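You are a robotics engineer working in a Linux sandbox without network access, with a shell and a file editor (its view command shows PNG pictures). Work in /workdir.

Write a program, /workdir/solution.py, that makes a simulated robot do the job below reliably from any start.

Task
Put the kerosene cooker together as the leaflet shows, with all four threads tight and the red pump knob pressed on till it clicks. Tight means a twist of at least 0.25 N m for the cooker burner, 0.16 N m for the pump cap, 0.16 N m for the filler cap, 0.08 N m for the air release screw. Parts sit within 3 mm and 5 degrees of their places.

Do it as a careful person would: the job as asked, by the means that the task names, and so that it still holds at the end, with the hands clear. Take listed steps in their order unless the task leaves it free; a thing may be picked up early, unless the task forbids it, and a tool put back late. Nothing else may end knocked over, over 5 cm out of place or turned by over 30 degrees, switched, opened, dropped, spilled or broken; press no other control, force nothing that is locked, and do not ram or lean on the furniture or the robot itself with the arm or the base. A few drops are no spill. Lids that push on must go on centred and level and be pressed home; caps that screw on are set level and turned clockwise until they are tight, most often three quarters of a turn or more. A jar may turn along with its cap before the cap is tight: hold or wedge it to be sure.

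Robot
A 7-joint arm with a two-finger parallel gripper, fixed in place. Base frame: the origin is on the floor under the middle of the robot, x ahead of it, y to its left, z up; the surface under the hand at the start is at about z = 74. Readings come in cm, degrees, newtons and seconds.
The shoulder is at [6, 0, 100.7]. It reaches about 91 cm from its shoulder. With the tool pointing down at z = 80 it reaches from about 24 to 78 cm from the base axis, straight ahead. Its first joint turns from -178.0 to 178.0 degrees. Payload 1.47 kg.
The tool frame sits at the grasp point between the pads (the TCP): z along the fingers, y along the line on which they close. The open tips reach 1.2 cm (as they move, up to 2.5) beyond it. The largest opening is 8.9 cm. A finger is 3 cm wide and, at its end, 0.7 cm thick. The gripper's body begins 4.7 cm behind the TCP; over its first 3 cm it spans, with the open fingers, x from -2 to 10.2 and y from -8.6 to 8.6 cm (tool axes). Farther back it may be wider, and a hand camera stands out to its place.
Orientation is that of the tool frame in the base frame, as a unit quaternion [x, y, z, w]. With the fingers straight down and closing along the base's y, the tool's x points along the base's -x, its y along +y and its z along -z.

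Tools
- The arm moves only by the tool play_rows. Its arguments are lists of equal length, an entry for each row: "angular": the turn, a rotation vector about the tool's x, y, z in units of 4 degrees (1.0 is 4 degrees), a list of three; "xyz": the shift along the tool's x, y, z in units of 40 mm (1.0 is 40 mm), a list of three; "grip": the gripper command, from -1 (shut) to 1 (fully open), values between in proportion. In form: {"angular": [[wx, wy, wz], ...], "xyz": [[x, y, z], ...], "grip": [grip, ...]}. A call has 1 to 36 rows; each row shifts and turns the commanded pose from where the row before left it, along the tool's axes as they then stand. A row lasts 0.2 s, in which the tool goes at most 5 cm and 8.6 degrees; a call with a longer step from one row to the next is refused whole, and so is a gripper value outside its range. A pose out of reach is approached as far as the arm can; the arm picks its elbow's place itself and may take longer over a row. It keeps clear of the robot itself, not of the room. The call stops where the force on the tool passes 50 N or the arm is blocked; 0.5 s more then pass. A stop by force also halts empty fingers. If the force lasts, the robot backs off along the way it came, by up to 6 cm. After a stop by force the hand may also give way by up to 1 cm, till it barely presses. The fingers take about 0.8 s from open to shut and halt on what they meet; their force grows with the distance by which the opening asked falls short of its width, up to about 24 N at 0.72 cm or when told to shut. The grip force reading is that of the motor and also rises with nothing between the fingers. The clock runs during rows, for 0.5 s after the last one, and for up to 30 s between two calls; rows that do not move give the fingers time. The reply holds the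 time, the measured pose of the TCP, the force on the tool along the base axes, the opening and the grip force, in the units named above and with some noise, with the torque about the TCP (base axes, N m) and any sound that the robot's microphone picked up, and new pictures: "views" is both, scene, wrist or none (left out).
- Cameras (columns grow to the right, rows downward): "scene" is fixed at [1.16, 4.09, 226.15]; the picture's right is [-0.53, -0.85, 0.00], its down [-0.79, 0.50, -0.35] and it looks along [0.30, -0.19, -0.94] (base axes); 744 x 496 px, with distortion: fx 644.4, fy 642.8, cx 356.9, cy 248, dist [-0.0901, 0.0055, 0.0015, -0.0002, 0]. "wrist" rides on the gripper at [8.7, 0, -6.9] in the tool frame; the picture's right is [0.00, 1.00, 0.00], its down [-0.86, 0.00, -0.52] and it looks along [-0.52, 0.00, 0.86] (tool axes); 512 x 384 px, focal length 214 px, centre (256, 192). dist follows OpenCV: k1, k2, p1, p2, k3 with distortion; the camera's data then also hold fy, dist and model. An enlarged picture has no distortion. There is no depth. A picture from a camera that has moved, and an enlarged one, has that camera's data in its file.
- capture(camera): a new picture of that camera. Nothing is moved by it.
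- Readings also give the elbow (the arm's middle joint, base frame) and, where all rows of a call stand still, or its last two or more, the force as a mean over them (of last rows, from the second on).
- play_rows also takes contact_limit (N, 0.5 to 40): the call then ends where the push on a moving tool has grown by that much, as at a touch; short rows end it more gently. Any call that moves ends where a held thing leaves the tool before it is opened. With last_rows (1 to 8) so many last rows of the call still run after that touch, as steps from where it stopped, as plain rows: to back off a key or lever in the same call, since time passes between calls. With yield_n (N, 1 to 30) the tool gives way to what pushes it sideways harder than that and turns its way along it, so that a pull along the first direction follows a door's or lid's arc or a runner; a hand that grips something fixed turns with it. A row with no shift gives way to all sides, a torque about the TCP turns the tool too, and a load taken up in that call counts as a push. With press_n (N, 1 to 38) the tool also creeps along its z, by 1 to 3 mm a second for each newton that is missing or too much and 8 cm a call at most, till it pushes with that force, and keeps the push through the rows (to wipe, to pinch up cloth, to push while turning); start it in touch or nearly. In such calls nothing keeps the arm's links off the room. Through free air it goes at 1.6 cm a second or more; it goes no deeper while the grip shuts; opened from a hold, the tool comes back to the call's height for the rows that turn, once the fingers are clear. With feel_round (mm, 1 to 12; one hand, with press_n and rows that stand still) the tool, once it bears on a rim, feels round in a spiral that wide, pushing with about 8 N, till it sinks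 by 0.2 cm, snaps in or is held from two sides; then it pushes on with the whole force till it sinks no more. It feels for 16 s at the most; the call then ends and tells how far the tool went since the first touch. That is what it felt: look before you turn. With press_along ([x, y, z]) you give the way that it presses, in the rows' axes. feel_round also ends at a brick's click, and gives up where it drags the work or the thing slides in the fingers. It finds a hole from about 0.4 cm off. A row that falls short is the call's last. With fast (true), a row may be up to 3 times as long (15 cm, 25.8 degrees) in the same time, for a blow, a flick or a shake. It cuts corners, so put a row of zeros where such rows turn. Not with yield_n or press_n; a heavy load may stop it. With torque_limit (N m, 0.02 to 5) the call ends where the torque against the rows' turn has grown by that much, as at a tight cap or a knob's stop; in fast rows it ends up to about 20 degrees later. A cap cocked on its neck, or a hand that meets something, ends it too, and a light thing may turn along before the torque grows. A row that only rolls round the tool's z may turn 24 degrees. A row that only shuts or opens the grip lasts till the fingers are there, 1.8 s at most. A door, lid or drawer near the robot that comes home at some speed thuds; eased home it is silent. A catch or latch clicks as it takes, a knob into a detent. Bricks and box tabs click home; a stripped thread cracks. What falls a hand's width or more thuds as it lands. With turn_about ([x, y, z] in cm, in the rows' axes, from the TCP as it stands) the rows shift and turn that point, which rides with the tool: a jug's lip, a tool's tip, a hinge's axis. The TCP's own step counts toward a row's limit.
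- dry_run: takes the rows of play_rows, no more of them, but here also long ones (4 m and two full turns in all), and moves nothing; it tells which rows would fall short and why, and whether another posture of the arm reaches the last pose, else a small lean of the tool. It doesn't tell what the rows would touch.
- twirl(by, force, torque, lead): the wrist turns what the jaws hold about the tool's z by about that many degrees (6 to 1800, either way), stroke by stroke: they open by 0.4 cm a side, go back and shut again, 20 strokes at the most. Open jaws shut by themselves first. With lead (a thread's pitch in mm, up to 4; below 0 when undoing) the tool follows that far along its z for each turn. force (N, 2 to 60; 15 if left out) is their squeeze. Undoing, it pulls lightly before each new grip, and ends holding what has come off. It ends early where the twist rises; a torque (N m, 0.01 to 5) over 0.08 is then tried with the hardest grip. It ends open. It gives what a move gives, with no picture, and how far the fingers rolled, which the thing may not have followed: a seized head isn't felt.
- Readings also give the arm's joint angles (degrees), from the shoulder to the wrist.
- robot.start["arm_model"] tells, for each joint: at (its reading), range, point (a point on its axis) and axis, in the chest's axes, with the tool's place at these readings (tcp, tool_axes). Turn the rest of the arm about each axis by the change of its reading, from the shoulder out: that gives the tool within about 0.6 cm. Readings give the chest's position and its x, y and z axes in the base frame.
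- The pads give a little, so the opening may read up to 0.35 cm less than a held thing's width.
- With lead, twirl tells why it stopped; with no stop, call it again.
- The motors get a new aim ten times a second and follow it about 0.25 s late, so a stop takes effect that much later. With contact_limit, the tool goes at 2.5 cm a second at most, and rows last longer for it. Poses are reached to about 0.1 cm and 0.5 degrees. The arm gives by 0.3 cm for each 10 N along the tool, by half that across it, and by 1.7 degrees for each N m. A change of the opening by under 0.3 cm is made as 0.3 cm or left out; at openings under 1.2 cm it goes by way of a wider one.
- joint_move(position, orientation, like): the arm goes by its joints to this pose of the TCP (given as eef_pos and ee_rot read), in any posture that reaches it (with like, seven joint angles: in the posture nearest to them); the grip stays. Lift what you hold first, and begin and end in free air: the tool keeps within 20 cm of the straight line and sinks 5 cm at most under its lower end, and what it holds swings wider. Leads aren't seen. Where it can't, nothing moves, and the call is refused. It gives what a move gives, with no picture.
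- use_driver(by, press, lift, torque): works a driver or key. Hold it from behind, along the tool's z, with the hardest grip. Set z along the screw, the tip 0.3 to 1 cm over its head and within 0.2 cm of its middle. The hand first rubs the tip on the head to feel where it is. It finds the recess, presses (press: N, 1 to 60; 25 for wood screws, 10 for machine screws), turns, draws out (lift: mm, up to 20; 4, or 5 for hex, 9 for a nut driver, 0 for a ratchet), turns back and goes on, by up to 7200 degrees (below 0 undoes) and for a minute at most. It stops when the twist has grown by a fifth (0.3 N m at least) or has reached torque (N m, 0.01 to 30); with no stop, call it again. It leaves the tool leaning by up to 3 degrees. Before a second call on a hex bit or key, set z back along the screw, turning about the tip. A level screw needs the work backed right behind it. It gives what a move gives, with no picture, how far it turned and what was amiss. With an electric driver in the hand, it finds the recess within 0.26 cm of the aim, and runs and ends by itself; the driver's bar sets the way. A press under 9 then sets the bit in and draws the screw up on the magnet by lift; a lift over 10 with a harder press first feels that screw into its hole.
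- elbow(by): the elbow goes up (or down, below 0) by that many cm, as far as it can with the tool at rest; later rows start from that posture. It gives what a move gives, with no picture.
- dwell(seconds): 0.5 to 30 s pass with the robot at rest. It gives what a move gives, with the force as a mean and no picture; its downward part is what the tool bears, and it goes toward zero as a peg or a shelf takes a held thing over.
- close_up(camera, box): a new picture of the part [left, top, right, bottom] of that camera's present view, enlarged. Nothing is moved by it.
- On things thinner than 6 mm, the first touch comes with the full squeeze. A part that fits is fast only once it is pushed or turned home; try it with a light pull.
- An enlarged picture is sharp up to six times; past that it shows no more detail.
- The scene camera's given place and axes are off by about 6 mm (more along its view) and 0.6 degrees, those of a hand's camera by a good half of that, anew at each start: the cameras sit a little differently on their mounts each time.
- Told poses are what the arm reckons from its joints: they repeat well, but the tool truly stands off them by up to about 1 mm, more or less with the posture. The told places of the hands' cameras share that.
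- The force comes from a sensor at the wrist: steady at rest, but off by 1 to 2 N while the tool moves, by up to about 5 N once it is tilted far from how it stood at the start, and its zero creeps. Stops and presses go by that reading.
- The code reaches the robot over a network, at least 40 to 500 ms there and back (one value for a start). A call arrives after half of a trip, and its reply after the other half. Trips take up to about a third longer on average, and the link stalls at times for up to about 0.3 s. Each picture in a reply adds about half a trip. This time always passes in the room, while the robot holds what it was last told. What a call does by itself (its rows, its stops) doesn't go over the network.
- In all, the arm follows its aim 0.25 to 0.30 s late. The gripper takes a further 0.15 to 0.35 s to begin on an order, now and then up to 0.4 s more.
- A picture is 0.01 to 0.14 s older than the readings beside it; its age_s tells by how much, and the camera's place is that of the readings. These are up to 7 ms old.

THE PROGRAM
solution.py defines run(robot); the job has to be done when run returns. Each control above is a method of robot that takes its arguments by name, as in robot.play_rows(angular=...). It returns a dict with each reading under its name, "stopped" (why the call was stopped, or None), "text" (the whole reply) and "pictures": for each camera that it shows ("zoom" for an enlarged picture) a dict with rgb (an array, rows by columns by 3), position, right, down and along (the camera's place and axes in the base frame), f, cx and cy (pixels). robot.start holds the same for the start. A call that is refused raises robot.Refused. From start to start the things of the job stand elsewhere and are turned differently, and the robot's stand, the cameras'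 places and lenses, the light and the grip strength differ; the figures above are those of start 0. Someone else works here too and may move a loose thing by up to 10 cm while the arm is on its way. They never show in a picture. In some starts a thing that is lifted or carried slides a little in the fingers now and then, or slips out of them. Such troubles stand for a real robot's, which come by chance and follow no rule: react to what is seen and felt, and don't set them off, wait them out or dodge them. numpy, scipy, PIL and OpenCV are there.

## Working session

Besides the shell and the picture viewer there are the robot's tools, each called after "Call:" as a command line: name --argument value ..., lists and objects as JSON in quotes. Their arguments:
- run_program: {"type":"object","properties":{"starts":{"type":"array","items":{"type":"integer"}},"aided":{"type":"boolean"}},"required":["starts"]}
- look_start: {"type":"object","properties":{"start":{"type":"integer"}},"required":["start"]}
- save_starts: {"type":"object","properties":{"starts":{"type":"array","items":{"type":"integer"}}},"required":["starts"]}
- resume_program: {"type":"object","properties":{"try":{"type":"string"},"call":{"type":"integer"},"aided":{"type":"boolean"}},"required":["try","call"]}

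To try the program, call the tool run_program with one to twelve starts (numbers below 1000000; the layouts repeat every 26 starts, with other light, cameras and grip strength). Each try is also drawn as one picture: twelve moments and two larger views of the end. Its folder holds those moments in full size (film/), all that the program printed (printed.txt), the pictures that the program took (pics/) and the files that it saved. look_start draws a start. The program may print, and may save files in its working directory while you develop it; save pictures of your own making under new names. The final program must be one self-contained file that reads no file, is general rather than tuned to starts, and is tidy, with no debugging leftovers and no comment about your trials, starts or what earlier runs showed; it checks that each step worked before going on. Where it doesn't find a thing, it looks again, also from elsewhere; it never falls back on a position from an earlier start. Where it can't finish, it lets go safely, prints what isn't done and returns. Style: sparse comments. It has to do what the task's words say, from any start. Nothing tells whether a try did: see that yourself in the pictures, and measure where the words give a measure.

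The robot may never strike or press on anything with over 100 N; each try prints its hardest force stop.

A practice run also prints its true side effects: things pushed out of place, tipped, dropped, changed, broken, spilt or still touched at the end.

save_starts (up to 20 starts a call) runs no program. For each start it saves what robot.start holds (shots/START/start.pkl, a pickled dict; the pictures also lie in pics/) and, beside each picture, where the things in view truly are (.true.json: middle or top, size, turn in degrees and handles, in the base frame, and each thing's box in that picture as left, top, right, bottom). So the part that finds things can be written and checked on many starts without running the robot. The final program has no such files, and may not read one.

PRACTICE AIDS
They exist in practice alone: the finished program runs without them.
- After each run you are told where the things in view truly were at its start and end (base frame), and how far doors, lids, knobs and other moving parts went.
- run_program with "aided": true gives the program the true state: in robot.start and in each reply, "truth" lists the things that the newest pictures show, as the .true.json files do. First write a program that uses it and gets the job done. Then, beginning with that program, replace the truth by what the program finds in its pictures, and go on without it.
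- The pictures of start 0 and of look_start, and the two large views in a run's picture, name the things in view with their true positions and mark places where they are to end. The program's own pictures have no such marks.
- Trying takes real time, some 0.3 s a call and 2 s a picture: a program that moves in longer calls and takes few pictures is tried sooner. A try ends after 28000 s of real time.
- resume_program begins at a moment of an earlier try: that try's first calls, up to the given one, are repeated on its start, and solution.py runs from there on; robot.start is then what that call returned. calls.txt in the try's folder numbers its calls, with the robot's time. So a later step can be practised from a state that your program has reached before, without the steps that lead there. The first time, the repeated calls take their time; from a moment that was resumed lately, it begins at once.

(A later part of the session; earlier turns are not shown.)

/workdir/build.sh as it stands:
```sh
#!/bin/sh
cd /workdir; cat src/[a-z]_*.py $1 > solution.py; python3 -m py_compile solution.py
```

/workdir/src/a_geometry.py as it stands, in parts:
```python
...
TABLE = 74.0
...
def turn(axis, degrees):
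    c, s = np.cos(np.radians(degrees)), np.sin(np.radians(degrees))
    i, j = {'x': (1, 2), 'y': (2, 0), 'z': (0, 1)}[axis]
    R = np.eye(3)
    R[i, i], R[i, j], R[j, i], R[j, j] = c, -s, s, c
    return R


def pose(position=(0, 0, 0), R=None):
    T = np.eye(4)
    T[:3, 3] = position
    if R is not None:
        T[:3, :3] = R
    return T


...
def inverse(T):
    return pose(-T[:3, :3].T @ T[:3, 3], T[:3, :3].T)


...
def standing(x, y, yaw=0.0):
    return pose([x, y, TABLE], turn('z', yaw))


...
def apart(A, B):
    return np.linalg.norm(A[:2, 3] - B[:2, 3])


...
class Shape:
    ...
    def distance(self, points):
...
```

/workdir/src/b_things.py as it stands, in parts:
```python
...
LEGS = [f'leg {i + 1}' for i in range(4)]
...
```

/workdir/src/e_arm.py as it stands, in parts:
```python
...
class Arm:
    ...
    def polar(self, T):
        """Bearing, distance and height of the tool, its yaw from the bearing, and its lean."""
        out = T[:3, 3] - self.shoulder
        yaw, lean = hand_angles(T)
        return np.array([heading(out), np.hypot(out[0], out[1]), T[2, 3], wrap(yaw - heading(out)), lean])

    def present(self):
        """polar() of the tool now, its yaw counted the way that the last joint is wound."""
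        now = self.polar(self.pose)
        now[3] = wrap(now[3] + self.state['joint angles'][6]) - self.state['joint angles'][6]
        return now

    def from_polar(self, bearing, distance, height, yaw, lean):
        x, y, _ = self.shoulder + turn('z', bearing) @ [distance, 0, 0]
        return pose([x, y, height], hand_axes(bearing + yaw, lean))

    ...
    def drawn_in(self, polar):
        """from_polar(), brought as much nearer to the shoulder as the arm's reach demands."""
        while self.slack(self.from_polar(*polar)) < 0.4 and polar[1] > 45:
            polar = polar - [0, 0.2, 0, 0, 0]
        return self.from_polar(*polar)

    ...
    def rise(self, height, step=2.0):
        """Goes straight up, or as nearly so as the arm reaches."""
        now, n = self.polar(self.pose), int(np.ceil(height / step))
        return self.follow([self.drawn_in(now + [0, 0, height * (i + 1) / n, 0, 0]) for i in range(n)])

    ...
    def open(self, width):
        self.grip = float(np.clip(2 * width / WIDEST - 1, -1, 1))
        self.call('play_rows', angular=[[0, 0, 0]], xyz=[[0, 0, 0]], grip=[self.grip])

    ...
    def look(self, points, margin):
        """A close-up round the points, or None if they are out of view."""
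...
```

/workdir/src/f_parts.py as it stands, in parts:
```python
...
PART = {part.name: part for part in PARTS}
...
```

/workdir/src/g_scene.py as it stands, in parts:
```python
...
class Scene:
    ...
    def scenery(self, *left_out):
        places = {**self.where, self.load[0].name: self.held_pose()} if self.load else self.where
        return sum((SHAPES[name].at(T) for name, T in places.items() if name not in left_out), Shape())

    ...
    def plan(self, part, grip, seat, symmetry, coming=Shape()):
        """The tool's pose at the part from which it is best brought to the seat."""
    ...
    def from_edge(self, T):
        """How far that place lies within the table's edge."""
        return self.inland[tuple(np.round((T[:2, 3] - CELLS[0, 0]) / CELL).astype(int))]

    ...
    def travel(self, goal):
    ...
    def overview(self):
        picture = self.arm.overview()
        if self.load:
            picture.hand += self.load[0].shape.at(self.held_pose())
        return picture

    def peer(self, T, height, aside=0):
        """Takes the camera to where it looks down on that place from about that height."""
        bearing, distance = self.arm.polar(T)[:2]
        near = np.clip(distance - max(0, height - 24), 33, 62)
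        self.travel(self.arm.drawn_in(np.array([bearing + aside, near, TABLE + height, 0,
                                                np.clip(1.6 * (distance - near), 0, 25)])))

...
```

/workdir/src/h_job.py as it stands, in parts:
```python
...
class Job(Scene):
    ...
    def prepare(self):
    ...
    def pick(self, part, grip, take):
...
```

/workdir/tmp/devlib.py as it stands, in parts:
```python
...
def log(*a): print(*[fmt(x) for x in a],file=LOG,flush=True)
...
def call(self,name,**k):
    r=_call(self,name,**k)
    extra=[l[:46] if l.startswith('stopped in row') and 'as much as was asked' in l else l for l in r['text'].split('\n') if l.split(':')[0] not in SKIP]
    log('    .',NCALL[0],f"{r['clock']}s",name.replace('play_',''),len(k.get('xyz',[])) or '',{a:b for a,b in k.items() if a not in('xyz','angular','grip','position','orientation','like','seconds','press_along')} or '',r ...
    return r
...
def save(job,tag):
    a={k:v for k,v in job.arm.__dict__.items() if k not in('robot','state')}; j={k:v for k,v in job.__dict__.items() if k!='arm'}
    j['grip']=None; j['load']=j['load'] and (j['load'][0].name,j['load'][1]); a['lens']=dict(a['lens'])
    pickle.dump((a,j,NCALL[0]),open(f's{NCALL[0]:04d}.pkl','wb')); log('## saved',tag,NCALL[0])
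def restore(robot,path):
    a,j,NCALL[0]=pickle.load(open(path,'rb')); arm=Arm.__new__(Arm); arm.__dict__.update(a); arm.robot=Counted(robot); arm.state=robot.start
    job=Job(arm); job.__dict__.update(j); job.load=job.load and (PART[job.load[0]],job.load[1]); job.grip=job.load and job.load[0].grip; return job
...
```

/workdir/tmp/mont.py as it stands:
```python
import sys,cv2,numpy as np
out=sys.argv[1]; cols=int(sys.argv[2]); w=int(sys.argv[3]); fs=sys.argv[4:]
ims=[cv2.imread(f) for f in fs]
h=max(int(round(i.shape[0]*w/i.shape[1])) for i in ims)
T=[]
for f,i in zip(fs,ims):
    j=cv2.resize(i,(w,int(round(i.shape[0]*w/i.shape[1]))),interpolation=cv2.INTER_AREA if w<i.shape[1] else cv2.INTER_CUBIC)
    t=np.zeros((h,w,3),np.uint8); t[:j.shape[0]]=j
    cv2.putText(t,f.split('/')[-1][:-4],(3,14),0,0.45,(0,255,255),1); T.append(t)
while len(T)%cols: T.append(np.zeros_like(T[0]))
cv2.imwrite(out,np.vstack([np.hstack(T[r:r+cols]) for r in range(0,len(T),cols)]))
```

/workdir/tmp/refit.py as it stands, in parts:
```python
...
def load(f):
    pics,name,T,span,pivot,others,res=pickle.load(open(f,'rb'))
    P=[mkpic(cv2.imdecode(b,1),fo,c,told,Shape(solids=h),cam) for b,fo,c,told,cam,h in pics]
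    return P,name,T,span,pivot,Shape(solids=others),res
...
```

```bash
cd /workdir && python3 - <<'EOF'
import json,glob
tr=json.load(open(glob.glob('shots/3/pics/*scene.true.json')[0]))
tr=tr if isinstance(tr,list) else tr.get('things',tr)
for t in tr:
    if t['name'] in('air release screw','cooker leg','pump plunger'): print(t)
EOF
cat tmp/devlib.py > tmp/dev_drop.py; cat >> tmp/dev_drop.py <<'EOF'

def drop(job,name,frac=1.0):
    arm=job.arm; part=PART[name]
    job.pick(part,part.grip,job.plan(part,part.grip,job.where['body']@part.seat,part.symmetry))
    here=job.where[name]; sc=job.scenery(name); best=None
    for b,d in itertools.product(range(-140,141,4),(42,46,50,54,58,62)):
        T=standing(*arm.from_polar(b,d,0,0,0)[:2,3])
        if job.from_edge(T)>10 and apart(T,here)>10:
            v=min(sc.distance(T[:3,3]),14)-apart(T,here)/100
            if best is None or v>best[0]: best=v,T
    T=best[1]; now=arm.present(); goal=arm.polar(T); goal[2:]=now[2:]
    job.travel(arm.from_polar(*(goal+[0,0,2 if name in LEGS+['plunger'] else 0,0,0])))
    side=(turn('z',goal[0]+90)[:,0])
    P=[pose(side*s)@arm.pose for s in (-2,-4,-4,-1.2,1.6,4.4)]
    path=[arm.pose]+P; steps=[inverse(A)@B for A,B in zip(path,path[1:])]
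    arm.call('play_rows',xyz=[(s[:3,3]/4).tolist() for s in steps],angular=[[0,0,0]]*6,grip=[-1,-1,1,1,1,1])
    arm.grip=1; job.where[name]=T; job.load=None
    arm.call('dwell',seconds=2); job.peer(T,34)
    r=arm.robot.capture(camera='wrist'); cv2.imwrite(f'drop_{name.replace(" ","")}.png',r['pictures']['wrist']['rgb'][:,:,::-1])
    for t in r['truth']:
        if np.hypot(t['centre'][0]-T[0,3],t['centre'][1]-T[1,3])<25 and name.split()[0] in t['name'] or name.split()[-1] in t['name'].split()[-1:] and 'cap' not in name:
            log('DROP',name,'aim',T[:2,3],{k:v for k,v in t.items() if k not in('box','handles','size')})
            if np.hypot(t['centre'][0]-T[0,3],t['centre'][1]-T[1,3])<12: job.where[name]=standing(*t['centre'][:2])
    save(job,'dropped '+name)
def run(robot):
    job=Job(Arm(robot)); job.prepare()
    for name in ['burner','knob','filler cap','inner cap','outer cap','pump cap','plunger','leg 1','leg 4']:
        try: drop(job,name)
        except Exception: log(traceback.format_exc()); job.load=None; job.arm.open(8); job.arm.rise(10)
EOF
./build.sh tmp/dev_drop.py
```

```text
{'name': 'cooker leg', 'centre': [14.8, 70.7, 81.6], 'size': [1.2, 1.2, 14.1], 'yaw': -45.0, 'tilt': 0, 'foot_top_z': [74.6, 88.7], 'box': [189, 162, 204, 187]}
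{'name': 'cooker leg', 'centre': [18.6, 67.0, 81.6], 'size': [1.2, 1.2, 14.1], 'yaw': -45.0, 'tilt': 0, 'foot_top_z': [74.6, 88.7], 'box': [210, 169, 224, 194]}
{'name': 'cooker leg', 'centre': [22.4, 63.1, 81.6], 'size': [1.2, 1.2, 14.1], 'yaw': -45.0, 'tilt': 0, 'foot_top_z': [74.6, 88.7], 'box': [231, 176, 244, 201]}
{'name': 'cooker leg', 'centre': [26.2, 59.4, 81.6], 'size': [1.2, 1.2, 14.1], 'yaw': -45.0, 'tilt': 0, 'foot_top_z': [74.6, 88.7], 'box': [253, 183, 265, 207]}
{'name': 'pump plunger', 'centre': [52.0, 11.7, 79.5], 'size': [1.7, 1.7, 9.8], 'yaw': -50.0, 'tilt': 0, 'foot_top_z': [74.6, 84.4], 'box': [451, 327, 462, 341]}
{'name': 'air release screw', 'centre': [62.8, -3.7, 74.7], 'size': [3.0, 1.7, 2.6], 'yaw': -36.0, 'tilt': 112, 'foot_top_z': [73.4, 76.0], 'box': [522, 373, 536, 387]}
```

Call:
run_program --starts '[3,8,19]' --aided true

```text
start 3: the program ran to its end; ended at 525 s after 220 calls; force stops 0; side effects: none; picture: runs/021_start3/film.png
truly, at the start (base frame, cm): kerosene cooker body middle [32.1, 37.1, 80.1], turned -48.0 degrees; spirit cup middle [20.5, 77.1, 74.7], turned -135.0 degrees; inner burner cap middle [5.5, 50.9, 75.2], turned 144.0 degrees; outer burner cap middle [35.1, 67.1, 75.6], turned -82.0 degrees; wind ring middle [14.5, 53.9, 75.3], turned -4.0 degrees; cooker leg middle [14.8, 70.7, 81.6], turned -45.0 degrees; cooker leg middle [18.6, 67.0, 81.6], turned -45.0 degrees; cooker leg middle [22.4, 63.1, 81.6], turned -45.0 degrees; cooker leg middle [26.2, 59.4, 81.6], turned -45.0 degrees; pan support middle [62.2, 23.4, 75.0], turned -126.0 degrees; pump plunger middle [52.0, 11.7, 79.5], turned -50.0 degrees; cooker burner middle [8.1, 64.8, 76.9], turned 40.0 degrees; pump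 cap middle [49.0, 42.0, 74.7], turned -127.0 degrees; pump knob middle [65.1, 7.4, 75.0], turned 130.0 degrees; filler cap middle [55.9, 3.8, 74.8], turned -119.0 degrees; air release screw middle [62.8, -3.7, 74.7], turned -36.0 degrees
truly, at the end (base frame, cm): kerosene cooker body middle [32.1, 37.1, 80.1], turned -48.0 degrees; spirit cup middle [20.5, 77.1, 74.7], turned -135.0 degrees; inner burner cap middle [42.3, 50.9, 75.2], turned 113.0 degrees; outer burner cap middle [36.7, 50.4, 75.9], turned 67.0 degrees; wind ring middle [14.5, 53.9, 75.3], turned -4.0 degrees; cooker leg middle [12.0, 73.3, 81.6], turned -47.0 degrees; cooker leg middle [56.2, 36.5, 81.0], turned -108.0 degrees; cooker leg middle [19.1, 65.4, 81.6], turned -50.0 degrees; cooker leg middle [22.2, 61.5, 81.7], turned -55.0 degrees; pan support middle [62.2, 23.4, 75.0], turned -126.0 degrees; pump plunger middle [50.5, 31.4, 74.8], turned -6.0 degrees; cooker burner middle [43.7, 56.5, 76.3], turned -97.0 degrees; pump cap middle [59.8, 4.0, 74.7], turned -158.0 degrees; pump knob middle [8.0, 62.1, 75.0], turned -142.0 degrees; filler cap middle [68.2, 0.6, 74.8], turned -116.0 degrees; air release screw middle [62.8, -3.7, 74.7], turned -36.0 degrees

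start 8: the program ran to its end; ended at 584 s after 241 calls; force stops 0; side effects: none; picture: runs/021_start8/film.png
truly, at the start (base frame, cm): kerosene cooker body middle [49.2, -5.4, 80.1], turned -88.0 degrees; spirit cup middle [30.8, 1.8, 74.7], turned -61.0 degrees; inner burner cap middle [30.5, 8.7, 75.2], turned 21.0 degrees; outer burner cap middle [32.1, 27.2, 75.6], turned -93.0 degrees; wind ring middle [35.2, 18.2, 75.3], turned 23.0 degrees; cooker leg middle [61.5, 31.3, 81.6], turned -86.0 degrees; cooker leg middle [61.9, 26.0, 81.6], turned -86.0 degrees; cooker leg middle [62.3, 20.7, 81.6], turned -86.0 degrees; cooker leg middle [62.7, 15.4, 81.6], turned -86.0 degrees; pan support middle [53.3, -46.4, 75.0], turned 168.0 degrees; pump plunger middle [35.7, -27.5, 79.5], turned -113.0 degrees; cooker burner middle [39.7, 39.2, 76.9], turned 145.0 degrees; pump cap middle [29.8, -15.7, 74.7], turned -118.0 degrees; pump knob middle [35.0, -53.9, 75.0], turned -22.0 degrees; filler cap middle [31.0, -40.0, 74.8], turned 4.0 degrees; air release screw middle [46.6, -32.5, 74.7], turned 151.0 degrees
truly, at the end (base frame, cm): kerosene cooker body middle [49.2, -5.4, 80.1], turned -88.0 degrees; spirit cup middle [30.8, 1.8, 74.7], turned -61.0 degrees; inner burner cap middle [39.2, 42.5, 75.2], turned 75.0 degrees; outer burner cap middle [32.7, -47.0, 75.6], turned 163.0 degrees; wind ring middle [35.2, 18.2, 75.3], turned 23.0 degrees; cooker leg middle [46.0, 13.5, 81.0], turned -103.0 degrees; cooker leg middle [61.9, 26.0, 81.6], turned -86.0 degrees; cooker leg middle [62.3, 20.6, 81.6], turned -86.0 degrees; cooker leg middle [50.4, 12.0, 81.0], turned -61.0 degrees; pan support middle [53.3, -46.4, 75.0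], turned 168.0 degrees; pump plunger middle [52.5, 24.4, 74.8], turned 65.0 degrees; cooker burner middle [61.0, 36.7, 76.9], turned -55.0 degrees; pump cap middle [59.1, -31.4, 74.7], turned -122.0 degrees; pump knob middle [49.2, 24.9, 75.0], turned 66.0 degrees; filler cap middle [43.7, 31.3, 74.8], turned 114.0 degrees; air release screw middle [46.6, -32.5, 74.7], turned 151.0 degrees

start 19: the program ran to its end; ended at 499 s after 240 calls; force stops 0; side effects: none; picture: runs/021_start19/film.png
truly, at the start (base frame, cm): kerosene cooker body middle [50.7, 6.5, 80.1], turned -104.0 degrees; spirit cup middle [37.0, 31.8, 74.7], turned 80.0 degrees; inner burner cap middle [36.8, 47.2, 75.2], turned 78.0 degrees; outer burner cap middle [30.8, 1.5, 75.6], turned -27.0 degrees; wind ring middle [32.4, 20.5, 75.3], turned -98.0 degrees; cooker leg middle [51.6, 47.0, 81.6], turned -88.0 degrees; cooker leg middle [51.8, 41.8, 81.6], turned -88.0 degrees; cooker leg middle [52.1, 36.4, 81.6], turned -88.0 degrees; cooker leg middle [52.3, 31.1, 81.6], turned -88.0 degrees; pan support middle [53.9, -34.8, 75.0], turned -6.0 degrees; pump plunger middle [34.1, -20.5, 79.5], turned -74.0 degrees; cooker burner middle [74.2, 33.8, 76.9], turned 32.0 degrees; pump cap middle [30.1, -9.2, 74.7], turned -132.0 degrees; pump knob middle [33.2, -36.1, 75.0], turned -66.0 degrees; filler cap middle [52.8, -18.0, 74.8], turned -8.0 degrees; air release screw middle [46.7, -19.1, 74.7], turned -137.0 degrees
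truly, at the end (base frame, cm): kerosene cooker body middle [50.7, 6.5, 80.1], turned -104.0 degrees; spirit cup middle [37.0, 31.8, 74.7], turned 80.0 degrees; inner burner cap middle [55.0, -21.9, 75.2], turned -5.0 degrees; outer burner cap middle [28.1, 11.4, 75.6], turned 51.0 degrees; wind ring middle [32.4, 20.5, 75.3], turned -98.0 degrees; cooker leg middle [39.6, 42.5, 81.0], turned -76.0 degrees; cooker leg middle [51.8, 41.8, 81.6], turned -88.0 degrees; cooker leg middle [52.1, 36.4, 81.6], turned -88.0 degrees; cooker leg middle [60.9, -19.7, 81.0], turned -151.0 degrees; pan support middle [53.9, -34.8, 75.0], turned -6.0 degrees; pump plunger middle [68.3, -21.8, 74.8], turned -105.0 degrees; cooker burner middle [47.5, -46.5, 76.9], turned -95.0 degrees; pump cap middle [43.3, 39.5, 74.7], turned -57.0 degrees; pump knob middle [35.2, -50.3, 75.0], turned -75.0 degrees; filler cap middle [33.8, -36.9, 74.8], turned -28.0 degrees; air release screw middle [46.7, -19.1, 74.7], turned -137.0 degrees
```

```bash
cd /workdir && for s in 3 8 19; do echo == $s; grep "DROP\|Error\|Trouble\|Lost" runs/021_start$s/log.txt | cut -c1-200; done; python3 tmp/mont.py tmp/m.png 3 1500 runs/021_start3/drop_{burner,outercap,plunger,leg1,leg4}.png runs/021_start8/drop_{plunger,leg4}.png runs/021_start19/drop_{plunger,leg4}.png
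```

```text
== 3
DROP burner aim [40.68, 51.4] {'name': 'outer burner cap', 'centre': [35.1, 67.1, 75.6], 'yaw': -82.0, 'tilt': 0, 'foot_top_z': [74.0, 77.2]}
DROP burner aim [40.68, 51.4] {'name': 'cooker burner', 'centre': [46.3, 46.2, 76.3], 'yaw': 23.0, 'tilt': 67, 'foot_top_z': [71.4, 81.1]}
DROP knob aim [3.85, 61.96] {'name': 'pump knob', 'centre': [8.0, 62.1, 75.0], 'yaw': -142.0, 'tilt': 0, 'foot_top_z': [74.0, 75.9]}
DROP filler cap aim [67.86, 4.32] {'name': 'filler cap', 'centre': [68.2, 0.6, 74.8], 'yaw': -116.0, 'tilt': 0, 'foot_top_z': [74.0, 75.6]}
DROP inner cap aim [37.01, 53.69] {'name': 'inner burner cap', 'centre': [40.8, 51.7, 75.2], 'yaw': 112.0, 'tilt': 0, 'foot_top_z': [74.0, 76.5]}
DROP outer cap aim [33.19, 55.73] {'name': 'outer burner cap', 'centre': [36.7, 50.4, 75.9], 'yaw': 67.0, 'tilt': 90, 'foot_top_z': [73.3, 78.5]}
DROP pump cap aim [59.48, 7.52] {'name': 'pump plunger', 'centre': [52.0, 11.7, 79.5], 'yaw': -50.0, 'tilt': 0, 'foot_top_z': [74.6, 84.4]}
DROP pump cap aim [59.48, 7.52] {'name': 'pump cap', 'centre': [59.8, 4.0, 74.7], 'yaw': -158.0, 'tilt': 0, 'foot_top_z': [74.0, 75.5]}
DROP plunger aim [53.5, 39.85] {'name': 'pump plunger', 'centre': [50.5, 31.4, 74.8], 'yaw': -6.0, 'tilt': 91, 'foot_top_z': [73.5, 76.1]}
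    raise Lost(part.name)
<run_path>.Lost: the leg 1 is not where it was
DROP leg 4 aim [53.5, 39.85] {'name': 'cooker leg', 'centre': [56.2, 36.5, 81.0], 'yaw': -108.0, 'tilt': 0, 'foot_top_z': [74.0, 88.1]}
== 8
DROP burner aim [47.49, 46.08] {'name': 'outer burner cap', 'centre': [32.1, 27.2, 75.6], 'yaw': -93.0, 'tilt': 0, 'foot_top_z': [74.0, 77.2]}
DROP burner aim [47.49, 46.08] {'name': 'cooker burner', 'centre': [61.0, 36.7, 76.9], 'yaw': -55.0, 'tilt': 180, 'foot_top_z': [74.0, 79.8]}
DROP knob aim [46.45, 29.39] {'name': 'pump knob', 'centre': [49.7, 25.3, 75.0], 'yaw': 69.0, 'tilt': 0, 'foot_top_z': [74.0, 75.9]}
DROP filler cap aim [41.97, 34.74] {'name': 'filler cap', 'centre': [43.7, 31.3, 74.8], 'yaw': 114.0, 'tilt': 0, 'foot_top_z': [74.0, 75.6]}
DROP inner cap aim [36.2, 44.77] {'name': 'inner burner cap', 'centre': [39.2, 42.5, 75.2], 'yaw': 75.0, 'tilt': 0, 'foot_top_z': [74.0, 76.5]}
DROP outer cap aim [36.2, -44.77] {'name': 'outer burner cap', 'centre': [32.7, -47.0, 75.6], 'yaw': 163.0, 'tilt': 0, 'foot_top_z': [74.0, 77.2]}
DROP pump cap aim [60.74, -29.1] {'name': 'pump cap', 'centre': [59.1, -31.4, 74.7], 'yaw': -122.0, 'tilt': 0, 'foot_top_z': [74.0, 75.5]}
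DROP plunger aim [50.43, 37.28] {'name': 'pump plunger', 'centre': [52.5, 24.4, 74.8], 'yaw': 65.0, 'tilt': 91, 'foot_top_z': [73.9, 75.8]}
DROP leg 1 aim [49.23, 15.74] {'name': 'cooker leg', 'centre': [61.5, 31.3, 81.6], 'yaw': -86.0, 'tilt': 0, 'foot_top_z': [74.6, 88.7]}
DROP leg 1 aim [49.23, 15.74] {'name': 'cooker leg', 'centre': [61.9, 26.0, 81.6], 'yaw': -86.0, 'tilt': 0, 'foot_top_z': [74.6, 88.7]}
DROP leg 1 aim [49.23, 15.74] {'name': 'cooker leg', 'centre': [62.3, 20.6, 81.6], 'yaw': -86.0, 'tilt': 0, 'foot_top_z': [74.6, 88.7]}
DROP leg 1 aim [49.23, 15.74] {'name': 'cooker leg', 'centre': [50.4, 12.0, 81.0], 'yaw': -61.0, 'tilt': 0, 'foot_top_z': [74.0, 88.1]}
DROP leg 4 aim [44.37, 17.09] {'name': 'cooker leg', 'centre': [46.0, 13.5, 81.0], 'yaw': -103.0, 'tilt': 0, 'foot_top_z': [74.0, 88.1]}
DROP leg 4 aim [44.37, 17.09] {'name': 'cooker leg', 'centre': [61.9, 26.0, 81.6], 'yaw': -86.0, 'tilt': 0, 'foot_top_z': [74.6, 88.7]}
DROP leg 4 aim [44.37, 17.09] {'name': 'cooker leg', 'centre': [50.4, 12.0, 81.0], 'yaw': -61.0, 'tilt': 0, 'foot_top_z': [74.0, 88.1]}
DROP leg 4 aim [44.37, 17.09] {'name': 'wooden leg holder', 'centre': [62.1, 23.3, 75.8], 'yaw': -86.0, 'tilt': 0, 'foot_top_z': [74.0, 77.6]}
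== 19
DROP burner aim [38.43, -48.06] {'name': 'cooker burner', 'centre': [47.5, -46.5, 76.9], 'yaw': -95.0, 'tilt': 180, 'foot_top_z': [74.0, 79.8]}
DROP knob aim [38.43, -48.06] {'name': 'pump knob', 'centre': [35.2, -50.3, 75.0], 'yaw': -75.0, 'tilt': 0, 'foot_top_z': [74.0, 75.9]}
DROP filler cap aim [36.78, -34.16] {'name': 'filler cap', 'centre': [33.8, -36.9, 74.8], 'yaw': -28.0, 'tilt': 0, 'foot_top_z': [74.0, 75.6]}
DROP inner cap aim [56.74, -18.45] {'name': 'inner burner cap', 'centre': [55.0, -21.9, 75.2], 'yaw': -5.0, 'tilt': 0, 'foot_top_z': [74.0, 76.5]}
DROP pump cap aim [39.25, 42.57] {'name': 'pump cap', 'centre': [43.3, 39.5, 74.7], 'yaw': -57.0, 'tilt': 0, 'foot_top_z': [74.0, 75.5]}
DROP plunger aim [61.75, -15.96] {'name': 'pump plunger', 'centre': [68.3, -21.8, 74.8], 'yaw': -105.0, 'tilt': 91, 'foot_top_z': [73.6, 76.1]}
DROP leg 1 aim [61.75, -15.96] {'name': 'cooker leg', 'centre': [60.9, -19.7, 81.0], 'yaw': -151.0, 'tilt': 0, 'foot_top_z': [74.0, 88.1]}
DROP leg 4 aim [36.2, 44.79] {'name': 'cooker leg', 'centre': [39.6, 42.5, 81.0], 'yaw': -76.0, 'tilt': 0, 'foot_top_z': [74.0, 88.1]}
DROP leg 4 aim [36.2, 44.79] {'name': 'cooker leg', 'centre': [51.8, 41.8, 81.6], 'yaw': -88.0, 'tilt': 0, 'foot_top_z': [74.6, 88.7]}
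DROP leg 4 aim [36.2, 44.79] {'name': 'cooker leg', 'centre': [52.1, 36.4, 81.6], 'yaw': -88.0, 'tilt': 0, 'foot_top_z': [74.6, 88.7]}[ WARN:0@0.017] global loadsave.cpp:275 findDecoder imread_('runs/021_start3/drop_leg1.png'): can't open/read file: check file path/integrity
Traceback (most recent call last):
  File "/workdir/tmp/mont.py", line 4, in <module>
    h=max(int(round(i.shape[0]*w/i.shape[1])) for i in ims)
  File "/workdir/tmp/mont.py", line 4, in <genexpr>
    h=max(int(round(i.shape[0]*w/i.shape[1])) for i in ims)
                    ^^^^^^^
AttributeError: 'NoneType' object has no attribute 'shape'
```

View /workdir/tmp/m.png

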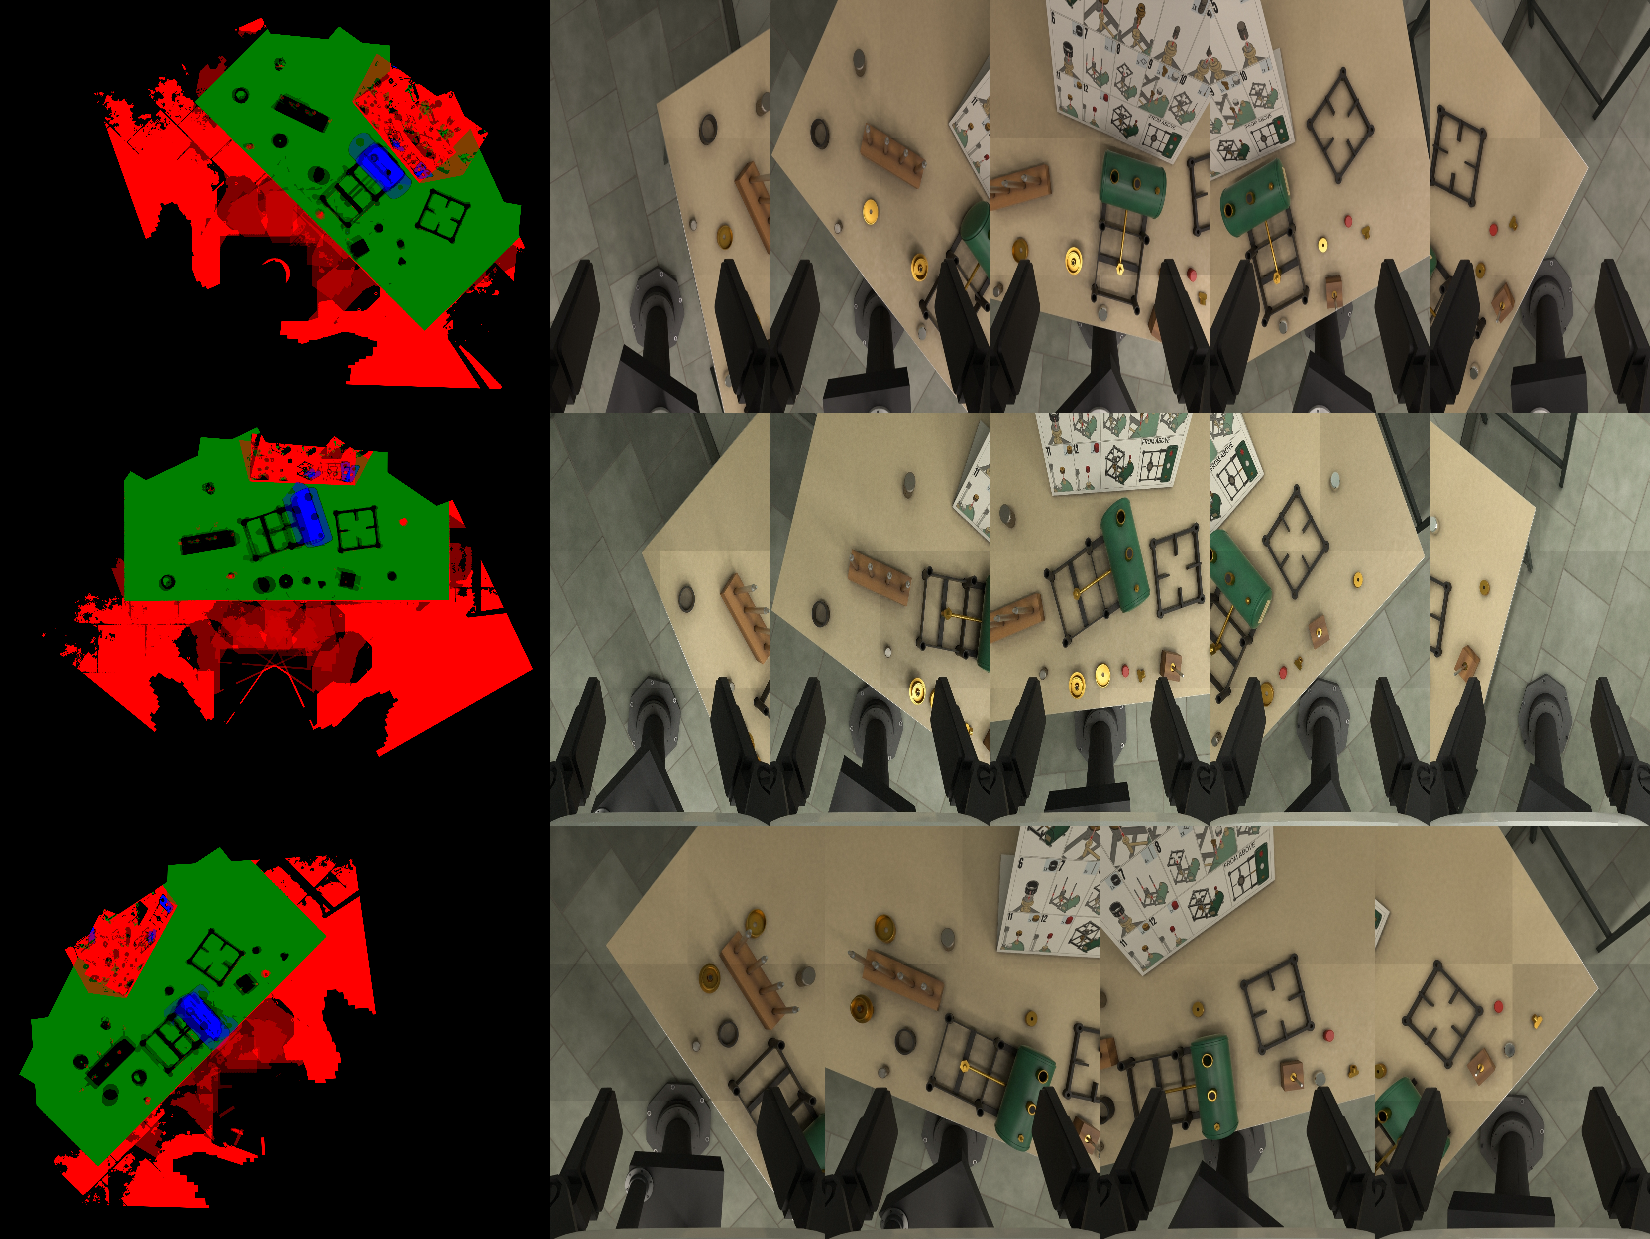

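```bash
cd /workdir && python3 tmp/mont.py tmp/m.png 3 1500 runs/021_start3/drop_{burner,outercap,plunger,leg4}.png runs/021_start8/drop_{burner,plunger,leg4}.png runs/021_start19/drop_{plunger,leg4}.png; grep -A22 "dropped plunger" runs/021_start3/log.txt | cut -c1-220;  grep -B14 "dropped outer cap" runs/021_start19/log.txt | cut -c1-220
```

```text
## saved dropped plunger 196
-- plan leg 1 [71.0, 63.0, 87.0, 4.0, 0.0] 0.2cpu
    . 197 466.1s rows 1  [45.84, 33.36, 107.94] F [-0.39, -0.56, -0.4] M [0.12, -0.07, 0.0] o 2.86 0.1  
    . 198 470.3s rows 15  [26.24, 59.5, 103.43] F [-0.5, -0.4, 0.3] M [0.05, -0.06, -0.01] o 2.86 0.0 ['q', 57, 35, 24, 59, -14, 88, 3] 
    . 199 475.6s rows 3 {'contact_limit': 10} [26.22, 59.44, 94.33] F [-0.3, -0.4, -0.3] M [0.05, -0.04, 0.0] o 2.86 0.0  
    . 200 476.9s dwell   [26.23, 59.44, 94.33] F [-0.31, -0.44, -0.3] M [0.06, -0.02, -0.01] o 2.86 0.0  
  fit 15 leg 1 score 0.11 n 92 x [0.86, -0.86] at [27.13, 58.61, 74.6]
Traceback (most recent call last):
  File "solution.py", line 1699, in run
    try: drop(job,name)
         ~~~~^^^^^^^^^^
  File "solution.py", line 1675, in drop
    job.pick(part,part.grip,job.plan(part,part.grip,job.where['body']@part.seat,part.symmetry))
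    ~~~~~~~~^^^^^^^^^^^^^^^^^^^^^^^^^^^^^^^^^^^^^^^^^^^^^^^^^^^^^^^^^^^^^^^^^^^^^^^^^^^^^^^^^^^
  File "solution.py", line 1207, in pick
    arm.edge_to(raised(self.check(part, 1.2) @ tool, clear + 1))
                       ~~~~~~~~~~^^^^^^^^^^^
  File "solution.py", line 1186, in check
    raise Lost(part.name)
<run_path>.Lost: the leg 1 is not where it was

    . 202 479.5s rows 1  [26.15, 59.47, 94.33] F [-0.36, -0.38, -0.28] M [0.04, -0.07, -0.01] o 7.96 0.2  
    . 203 481.5s rows 5  [26.18, 59.46, 104.32] F [-0.3, -0.3, 0.1] M [0.03, -0.03, -0.01] o 7.96 0.0  
  fit 9 outer cap score 0.74 n 152 x [-0.01, -0.12] at [30.79, 1.48, 74.0]
    . 151 299.0s rows 9 {'contact_limit': 8} [30.79, 1.55, 80.66] F [0.1, -0.2, 0.0] M [0.05, 0.02, 0.0] o 5.35 0.1  
    . 152 300.1s dwell   [30.78, 1.56, 80.66] F [0.0, -0.26, 0.18] M [0.05, -0.01, 0.0] o 5.35 0.0  
  fit 10 outer cap score 0.73 n 152 x [-0.01, 0.03] at [30.78, 1.51, 74.0]
    . 154 301.7s rows 1  [30.78, 1.55, 80.66] F [0.2, -0.2, 0.2] M [0.05, 0.03, 0.0] o 5.35 0.0  
    . 155 302.8s dwell   [30.78, 1.55, 80.66] F [-0.02, -0.35, 0.15] M [0.06, 0.03, 0.0] o 5.35 0.1  
    . 156 305.2s rows 9 {'contact_limit': 6} [30.63, 1.46, 78.09] F [0.1, -0.2, 0.3] M [0.05, 0.01, -0.01] o 5.35 0.1  
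    . 157 307.1s rows 1  [30.68, 1.38, 78.09] F [0.04, -0.19, 0.23] M [0.03, 0.03, -0.01] o 3.8 26.3  
    . 158 309.0s rows 5  [30.66, 1.48, 83.13] F [-0.1, -0.5, -0.2] M [0.1, 0.0, -0.02] o 2.69 0.1  ['stopped in row 5: the held thing left the tool; the commanded pose is now the measured one']
    . 159 316.0s rows 27  [37.15, 53.72, 87.28] F [-0.1, -0.4, -0.1] M [0.08, -0.02, 0.0] o 0.0 19.5 ['q', 53, 42, 13, 72, -12, 75, -19] 
    . 160 318.3s rows 2 {'contact_limit': 10} [36.99, 53.66, 83.1] F [0.2, -0.6, 0.2] M [0.12, 0.04, 0.0] o 0.0 19.6  
    . 161 321.9s rows 6  [33.17, 55.86, 83.1] F [0.0, -0.3, 0.1] M [0.06, 0.0, 0.01] o 8.88 0.2  
    . 162 324.5s dwell   [33.16, 55.85, 83.02] F [0.07, -0.34, 0.03] M [0.06, 0.0, 0.0] o 8.88 0.1  
    . 163 329.2s rows 16  [31.97, 45.14, 108.12] F [0.0, -0.3, 0.0] M [0.06, -0.01, 0.0] o 8.88 0.0 ['q', 48, -5, 12, 108, 1, 60, 0] 
## saved dropped outer cap 164
```

View /workdir/tmp/m.png

```text
read_image /workdir/tmp/m.png failed: ret.returncode=1, ret.stderr=b'convert: the picture is 4500x3375 pixels; each side may be at most 4096\n'
```

```bash
cd /workdir
ls runs/021_start3/s0*.pkl runs/021_start8/s0*.pkl | tr '\n' ' '; cat tmp/devlib.py > tmp/dev_pic.py; cat >> tmp/dev_pic.py <<'EOF'

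def shots(job,tag,x,y,r):
    arm=job.arm; T=standing(x,y); out=[]
    for aside,h in ((-10,36),(10,36)):
        job.peer(T,h,aside); out.append(job.overview())
    b,d=arm.polar(T)[:2]
    for yaw in (0,-100,100):
        job.travel(arm.drawn_in(np.array([b,d,TABLE+17,yaw,0])))
        p=arm.look([[x,y,TABLE+1.5]],r); out.append(p); cv2.imwrite(f'c_{tag}_{yaw}.jpg',p.rgb[:,:,::-1])
    tr=[t for t in arm.robot.capture(camera='wrist')['truth'] if np.hypot(t['centre'][0]-x,t['centre'][1]-y)<2]
    pickle.dump(([(cv2.imencode('.png',p.rgb)[1],p.f,p.centre,p.told,p.camera,p.hand.solids) for p in out],job.tint,tr,dict(job.where)),open(f'c_{tag}.pkl','wb'))
EOF
cat tmp/dev_pic.py > tmp/d.py; cat >> tmp/d.py <<'EOF'
def run(robot):
    import glob
    job=restore(robot,sorted(glob.glob('/workdir/runs/021_start3/s0*.pkl'))[-1])
    job.where['leg 4']=standing(56.2,36.5); job.where['burner']=standing(43.7,56.5)
    for a in (('burner67',43.7,56.5,4.5),('outer90',36.7,50.4,3.5),('plunger91',50.5,31.4,6)): shots(job,*a)
EOF
./build.sh tmp/d.py
```

```text
runs/021_start3/s0073.pkl runs/021_start3/s0095.pkl runs/021_start3/s0112.pkl runs/021_start3/s0128.pkl runs/021_start3/s0146.pkl runs/021_start3/s0163.pkl runs/021_start3/s0180.pkl runs/021_start3/s0196.pkl runs/021_start3/s0220.pkl runs/021_start8/s0073.pkl runs/021_start8/s0091.pkl runs/021_start8/s0113.pkl runs/021_start8/s0131.pkl runs/021_start8/s0152.pkl runs/021_start8/s0173.pkl runs/021_start8/s0190.pkl runs/021_start8/s0209.pkl runs/021_start8/s0225.pkl runs/021_start8/s0241.pkl 
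```

Call:
resume_program --try "021_start3" --call 220 --aided true

```text
start 3: the program ran to its end; ended at 654 s after 85 calls; force stops 0; side effects: none; picture: runs/022_start3/film.png
truly, at the start (base frame, cm): kerosene cooker body middle [32.1, 37.1, 80.1], turned -48.0 degrees; spirit cup middle [20.5, 77.1, 74.7], turned -135.0 degrees; inner burner cap middle [5.5, 50.9, 75.2], turned 144.0 degrees; outer burner cap middle [35.1, 67.1, 75.6], turned -82.0 degrees; wind ring middle [14.5, 53.9, 75.3], turned -4.0 degrees; cooker leg middle [14.8, 70.7, 81.6], turned -45.0 degrees; cooker leg middle [18.6, 67.0, 81.6], turned -45.0 degrees; cooker leg middle [22.4, 63.1, 81.6], turned -45.0 degrees; cooker leg middle [26.2, 59.4, 81.6], turned -45.0 degrees; pan support middle [62.2, 23.4, 75.0], turned -126.0 degrees; pump plunger middle [52.0, 11.7, 79.5], turned -50.0 degrees; cooker burner middle [8.1, 64.8, 76.9], turned 40.0 degrees; pump cap middle [49.0, 42.0, 74.7], turned -127.0 degrees; pump knob middle [65.1, 7.4, 75.0], turned 130.0 degrees; filler cap middle [55.9, 3.8, 74.8], turned -119.0 degrees; air release screw middle [62.8, -3.7, 74.7], turned -36.0 degrees
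truly, at the end (base frame, cm): kerosene cooker body middle [32.1, 37.1, 80.1], turned -48.0 degrees; spirit cup middle [20.5, 77.1, 74.7], turned -135.0 degrees; inner burner cap middle [42.3, 50.9, 75.2], turned 113.0 degrees; outer burner cap middle [36.7, 50.4, 75.9], turned 67.0 degrees; wind ring middle [14.5, 53.9, 75.3], turned -4.0 degrees; cooker leg middle [12.0, 73.3, 81.6], turned -47.0 degrees; cooker leg middle [56.2, 36.5, 81.0], turned -108.0 degrees; cooker leg middle [19.1, 65.4, 81.6], turned -50.0 degrees; cooker leg middle [22.2, 61.5, 81.7], turned -55.0 degrees; pan support middle [62.2, 23.4, 75.0], turned -126.0 degrees; pump plunger middle [50.5, 31.4, 74.8], turned -6.0 degrees; cooker burner middle [43.7, 56.5, 76.3], turned -97.0 degrees; pump cap middle [59.8, 4.0, 74.7], turned -158.0 degrees; pump knob middle [8.0, 62.1, 75.0], turned -142.0 degrees; filler cap middle [68.2, 0.6, 74.8], turned -116.0 degrees; air release screw middle [62.8, -3.7, 74.7], turned -36.0 degrees
```

```bash
cd /workdir && cat tmp/dev_pic.py > tmp/d.py; cat >> tmp/d.py <<'EOF'
def run(robot):
    import glob
    job=restore(robot,sorted(glob.glob('/workdir/runs/021_start8/s0*.pkl'))[-1])
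    job.where['leg 4']=standing(46.0,13.5); job.where['leg 1']=standing(50.4,12); job.where['burner']=standing(61,36.7)
    for a in (('burner180',61,36.7,4.5),('plunger91b',52.5,24.4,6)): shots(job,*a)
    out=[]
    for aside,h in ((-10,36),(10,36)):
        job.peer(standing(48,13),h,aside); out.append(job.overview())
    pickle.dump(([(cv2.imencode('.png',p.rgb)[1],p.f,p.centre,p.told,p.camera,p.hand.solids) for p in out],job.tint,[],dict(job.where)),open(f'c_legs.pkl','wb'))
EOF
./build.sh tmp/d.py; python3 tmp/mont.py tmp/m.png 3 512 runs/022_start3/c_*.jpg
```

```text
(no output)
```

View /workdir/tmp/m.png

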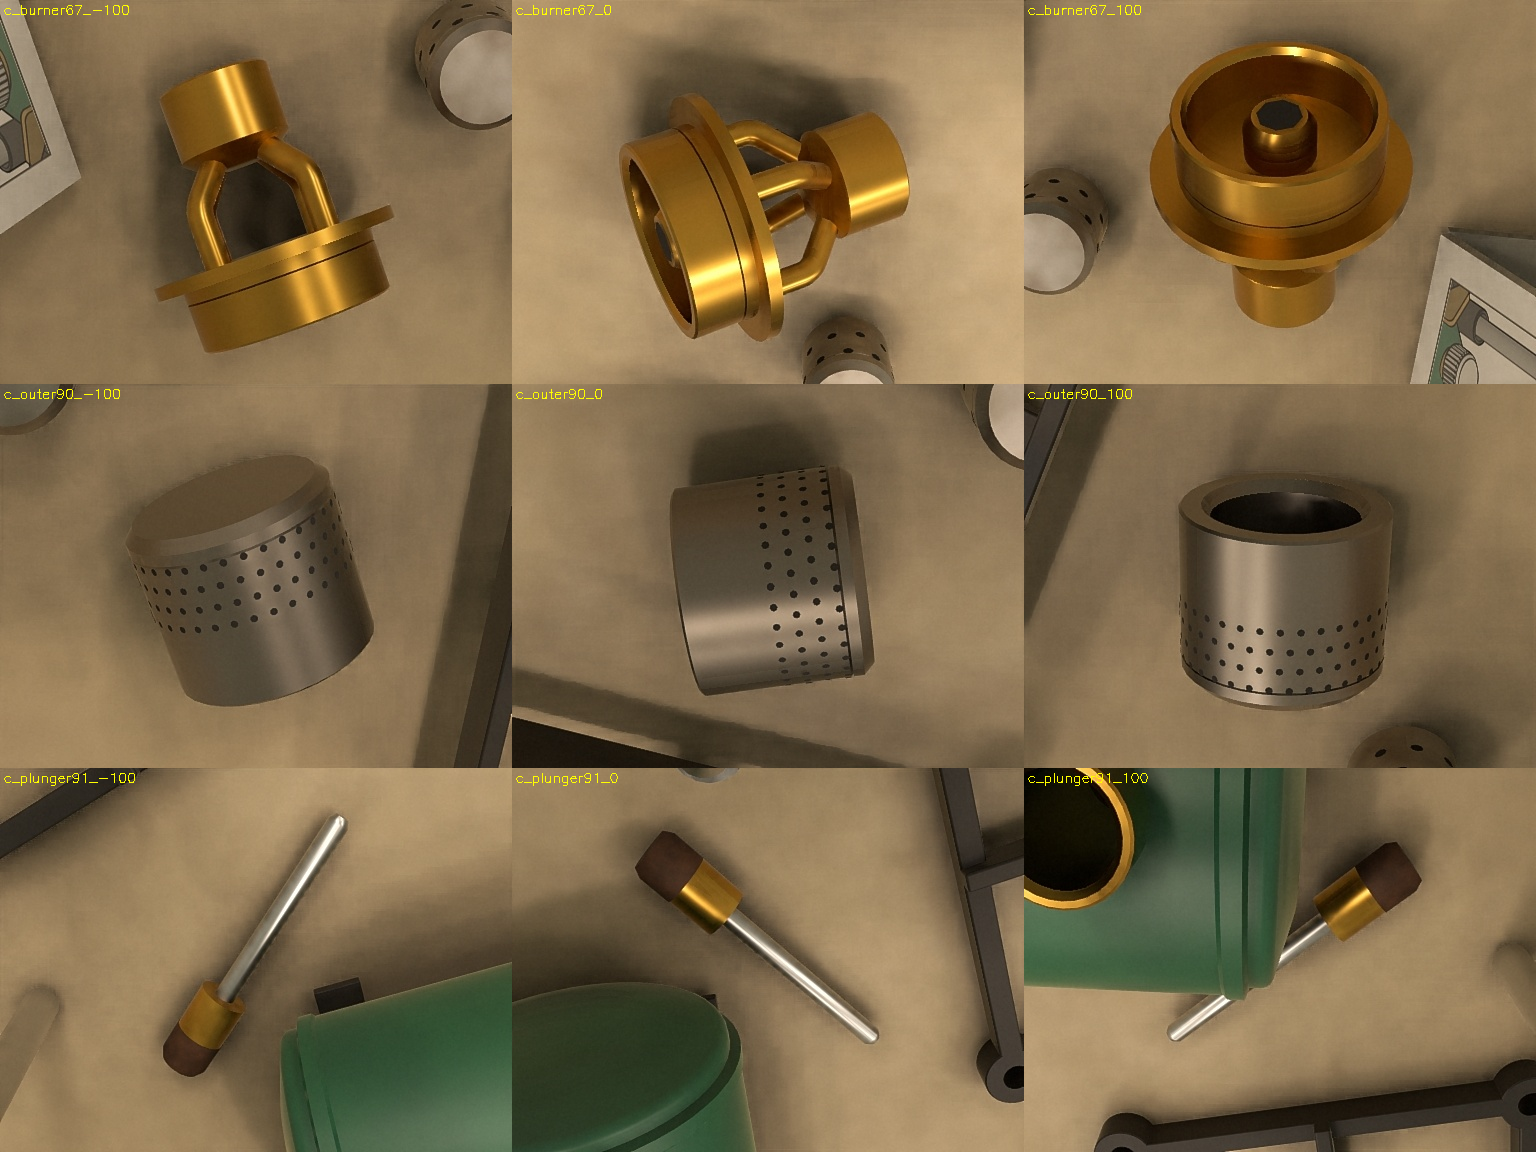

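Call:
resume_program --try "021_start8" --call 241 --aided true

```text
start 8: the program ran to its end; ended at 691 s after 72 calls; force stops 0; side effects: none; picture: runs/023_start8/film.png
truly, at the start (base frame, cm): kerosene cooker body middle [49.2, -5.4, 80.1], turned -88.0 degrees; spirit cup middle [30.8, 1.8, 74.7], turned -61.0 degrees; inner burner cap middle [30.5, 8.7, 75.2], turned 21.0 degrees; outer burner cap middle [32.1, 27.2, 75.6], turned -93.0 degrees; wind ring middle [35.2, 18.2, 75.3], turned 23.0 degrees; cooker leg middle [61.5, 31.3, 81.6], turned -86.0 degrees; cooker leg middle [61.9, 26.0, 81.6], turned -86.0 degrees; cooker leg middle [62.3, 20.7, 81.6], turned -86.0 degrees; cooker leg middle [62.7, 15.4, 81.6], turned -86.0 degrees; pan support middle [53.3, -46.4, 75.0], turned 168.0 degrees; pump plunger middle [35.7, -27.5, 79.5], turned -113.0 degrees; cooker burner middle [39.7, 39.2, 76.9], turned 145.0 degrees; pump cap middle [29.8, -15.7, 74.7], turned -118.0 degrees; pump knob middle [35.0, -53.9, 75.0], turned -22.0 degrees; filler cap middle [31.0, -40.0, 74.8], turned 4.0 degrees; air release screw middle [46.6, -32.5, 74.7], turned 151.0 degrees
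truly, at the end (base frame, cm): kerosene cooker body middle [49.2, -5.4, 80.1], turned -88.0 degrees; spirit cup middle [30.8, 1.8, 74.7], turned -61.0 degrees; inner burner cap middle [39.2, 42.5, 75.2], turned 75.0 degrees; outer burner cap middle [32.7, -47.0, 75.6], turned 163.0 degrees; wind ring middle [35.2, 18.2, 75.3], turned 23.0 degrees; cooker leg middle [46.0, 13.5, 81.0], turned -103.0 degrees; cooker leg middle [61.9, 26.0, 81.6], turned -86.0 degrees; cooker leg middle [62.3, 20.6, 81.6], turned -86.0 degrees; cooker leg middle [50.4, 12.0, 81.0], turned -61.0 degrees; pan support middle [53.3, -46.4, 75.0], turned 168.0 degrees; pump plunger middle [52.5, 24.4, 74.8], turned 65.0 degrees; cooker burner middle [61.0, 36.7, 76.9], turned -55.0 degrees; pump cap middle [59.1, -31.4, 74.7], turned -122.0 degrees; pump knob middle [49.2, 24.9, 75.0], turned 66.0 degrees; filler cap middle [43.7, 31.3, 74.8], turned 114.0 degrees; air release screw middle [46.6, -32.5, 74.7], turned 151.0 degrees
```

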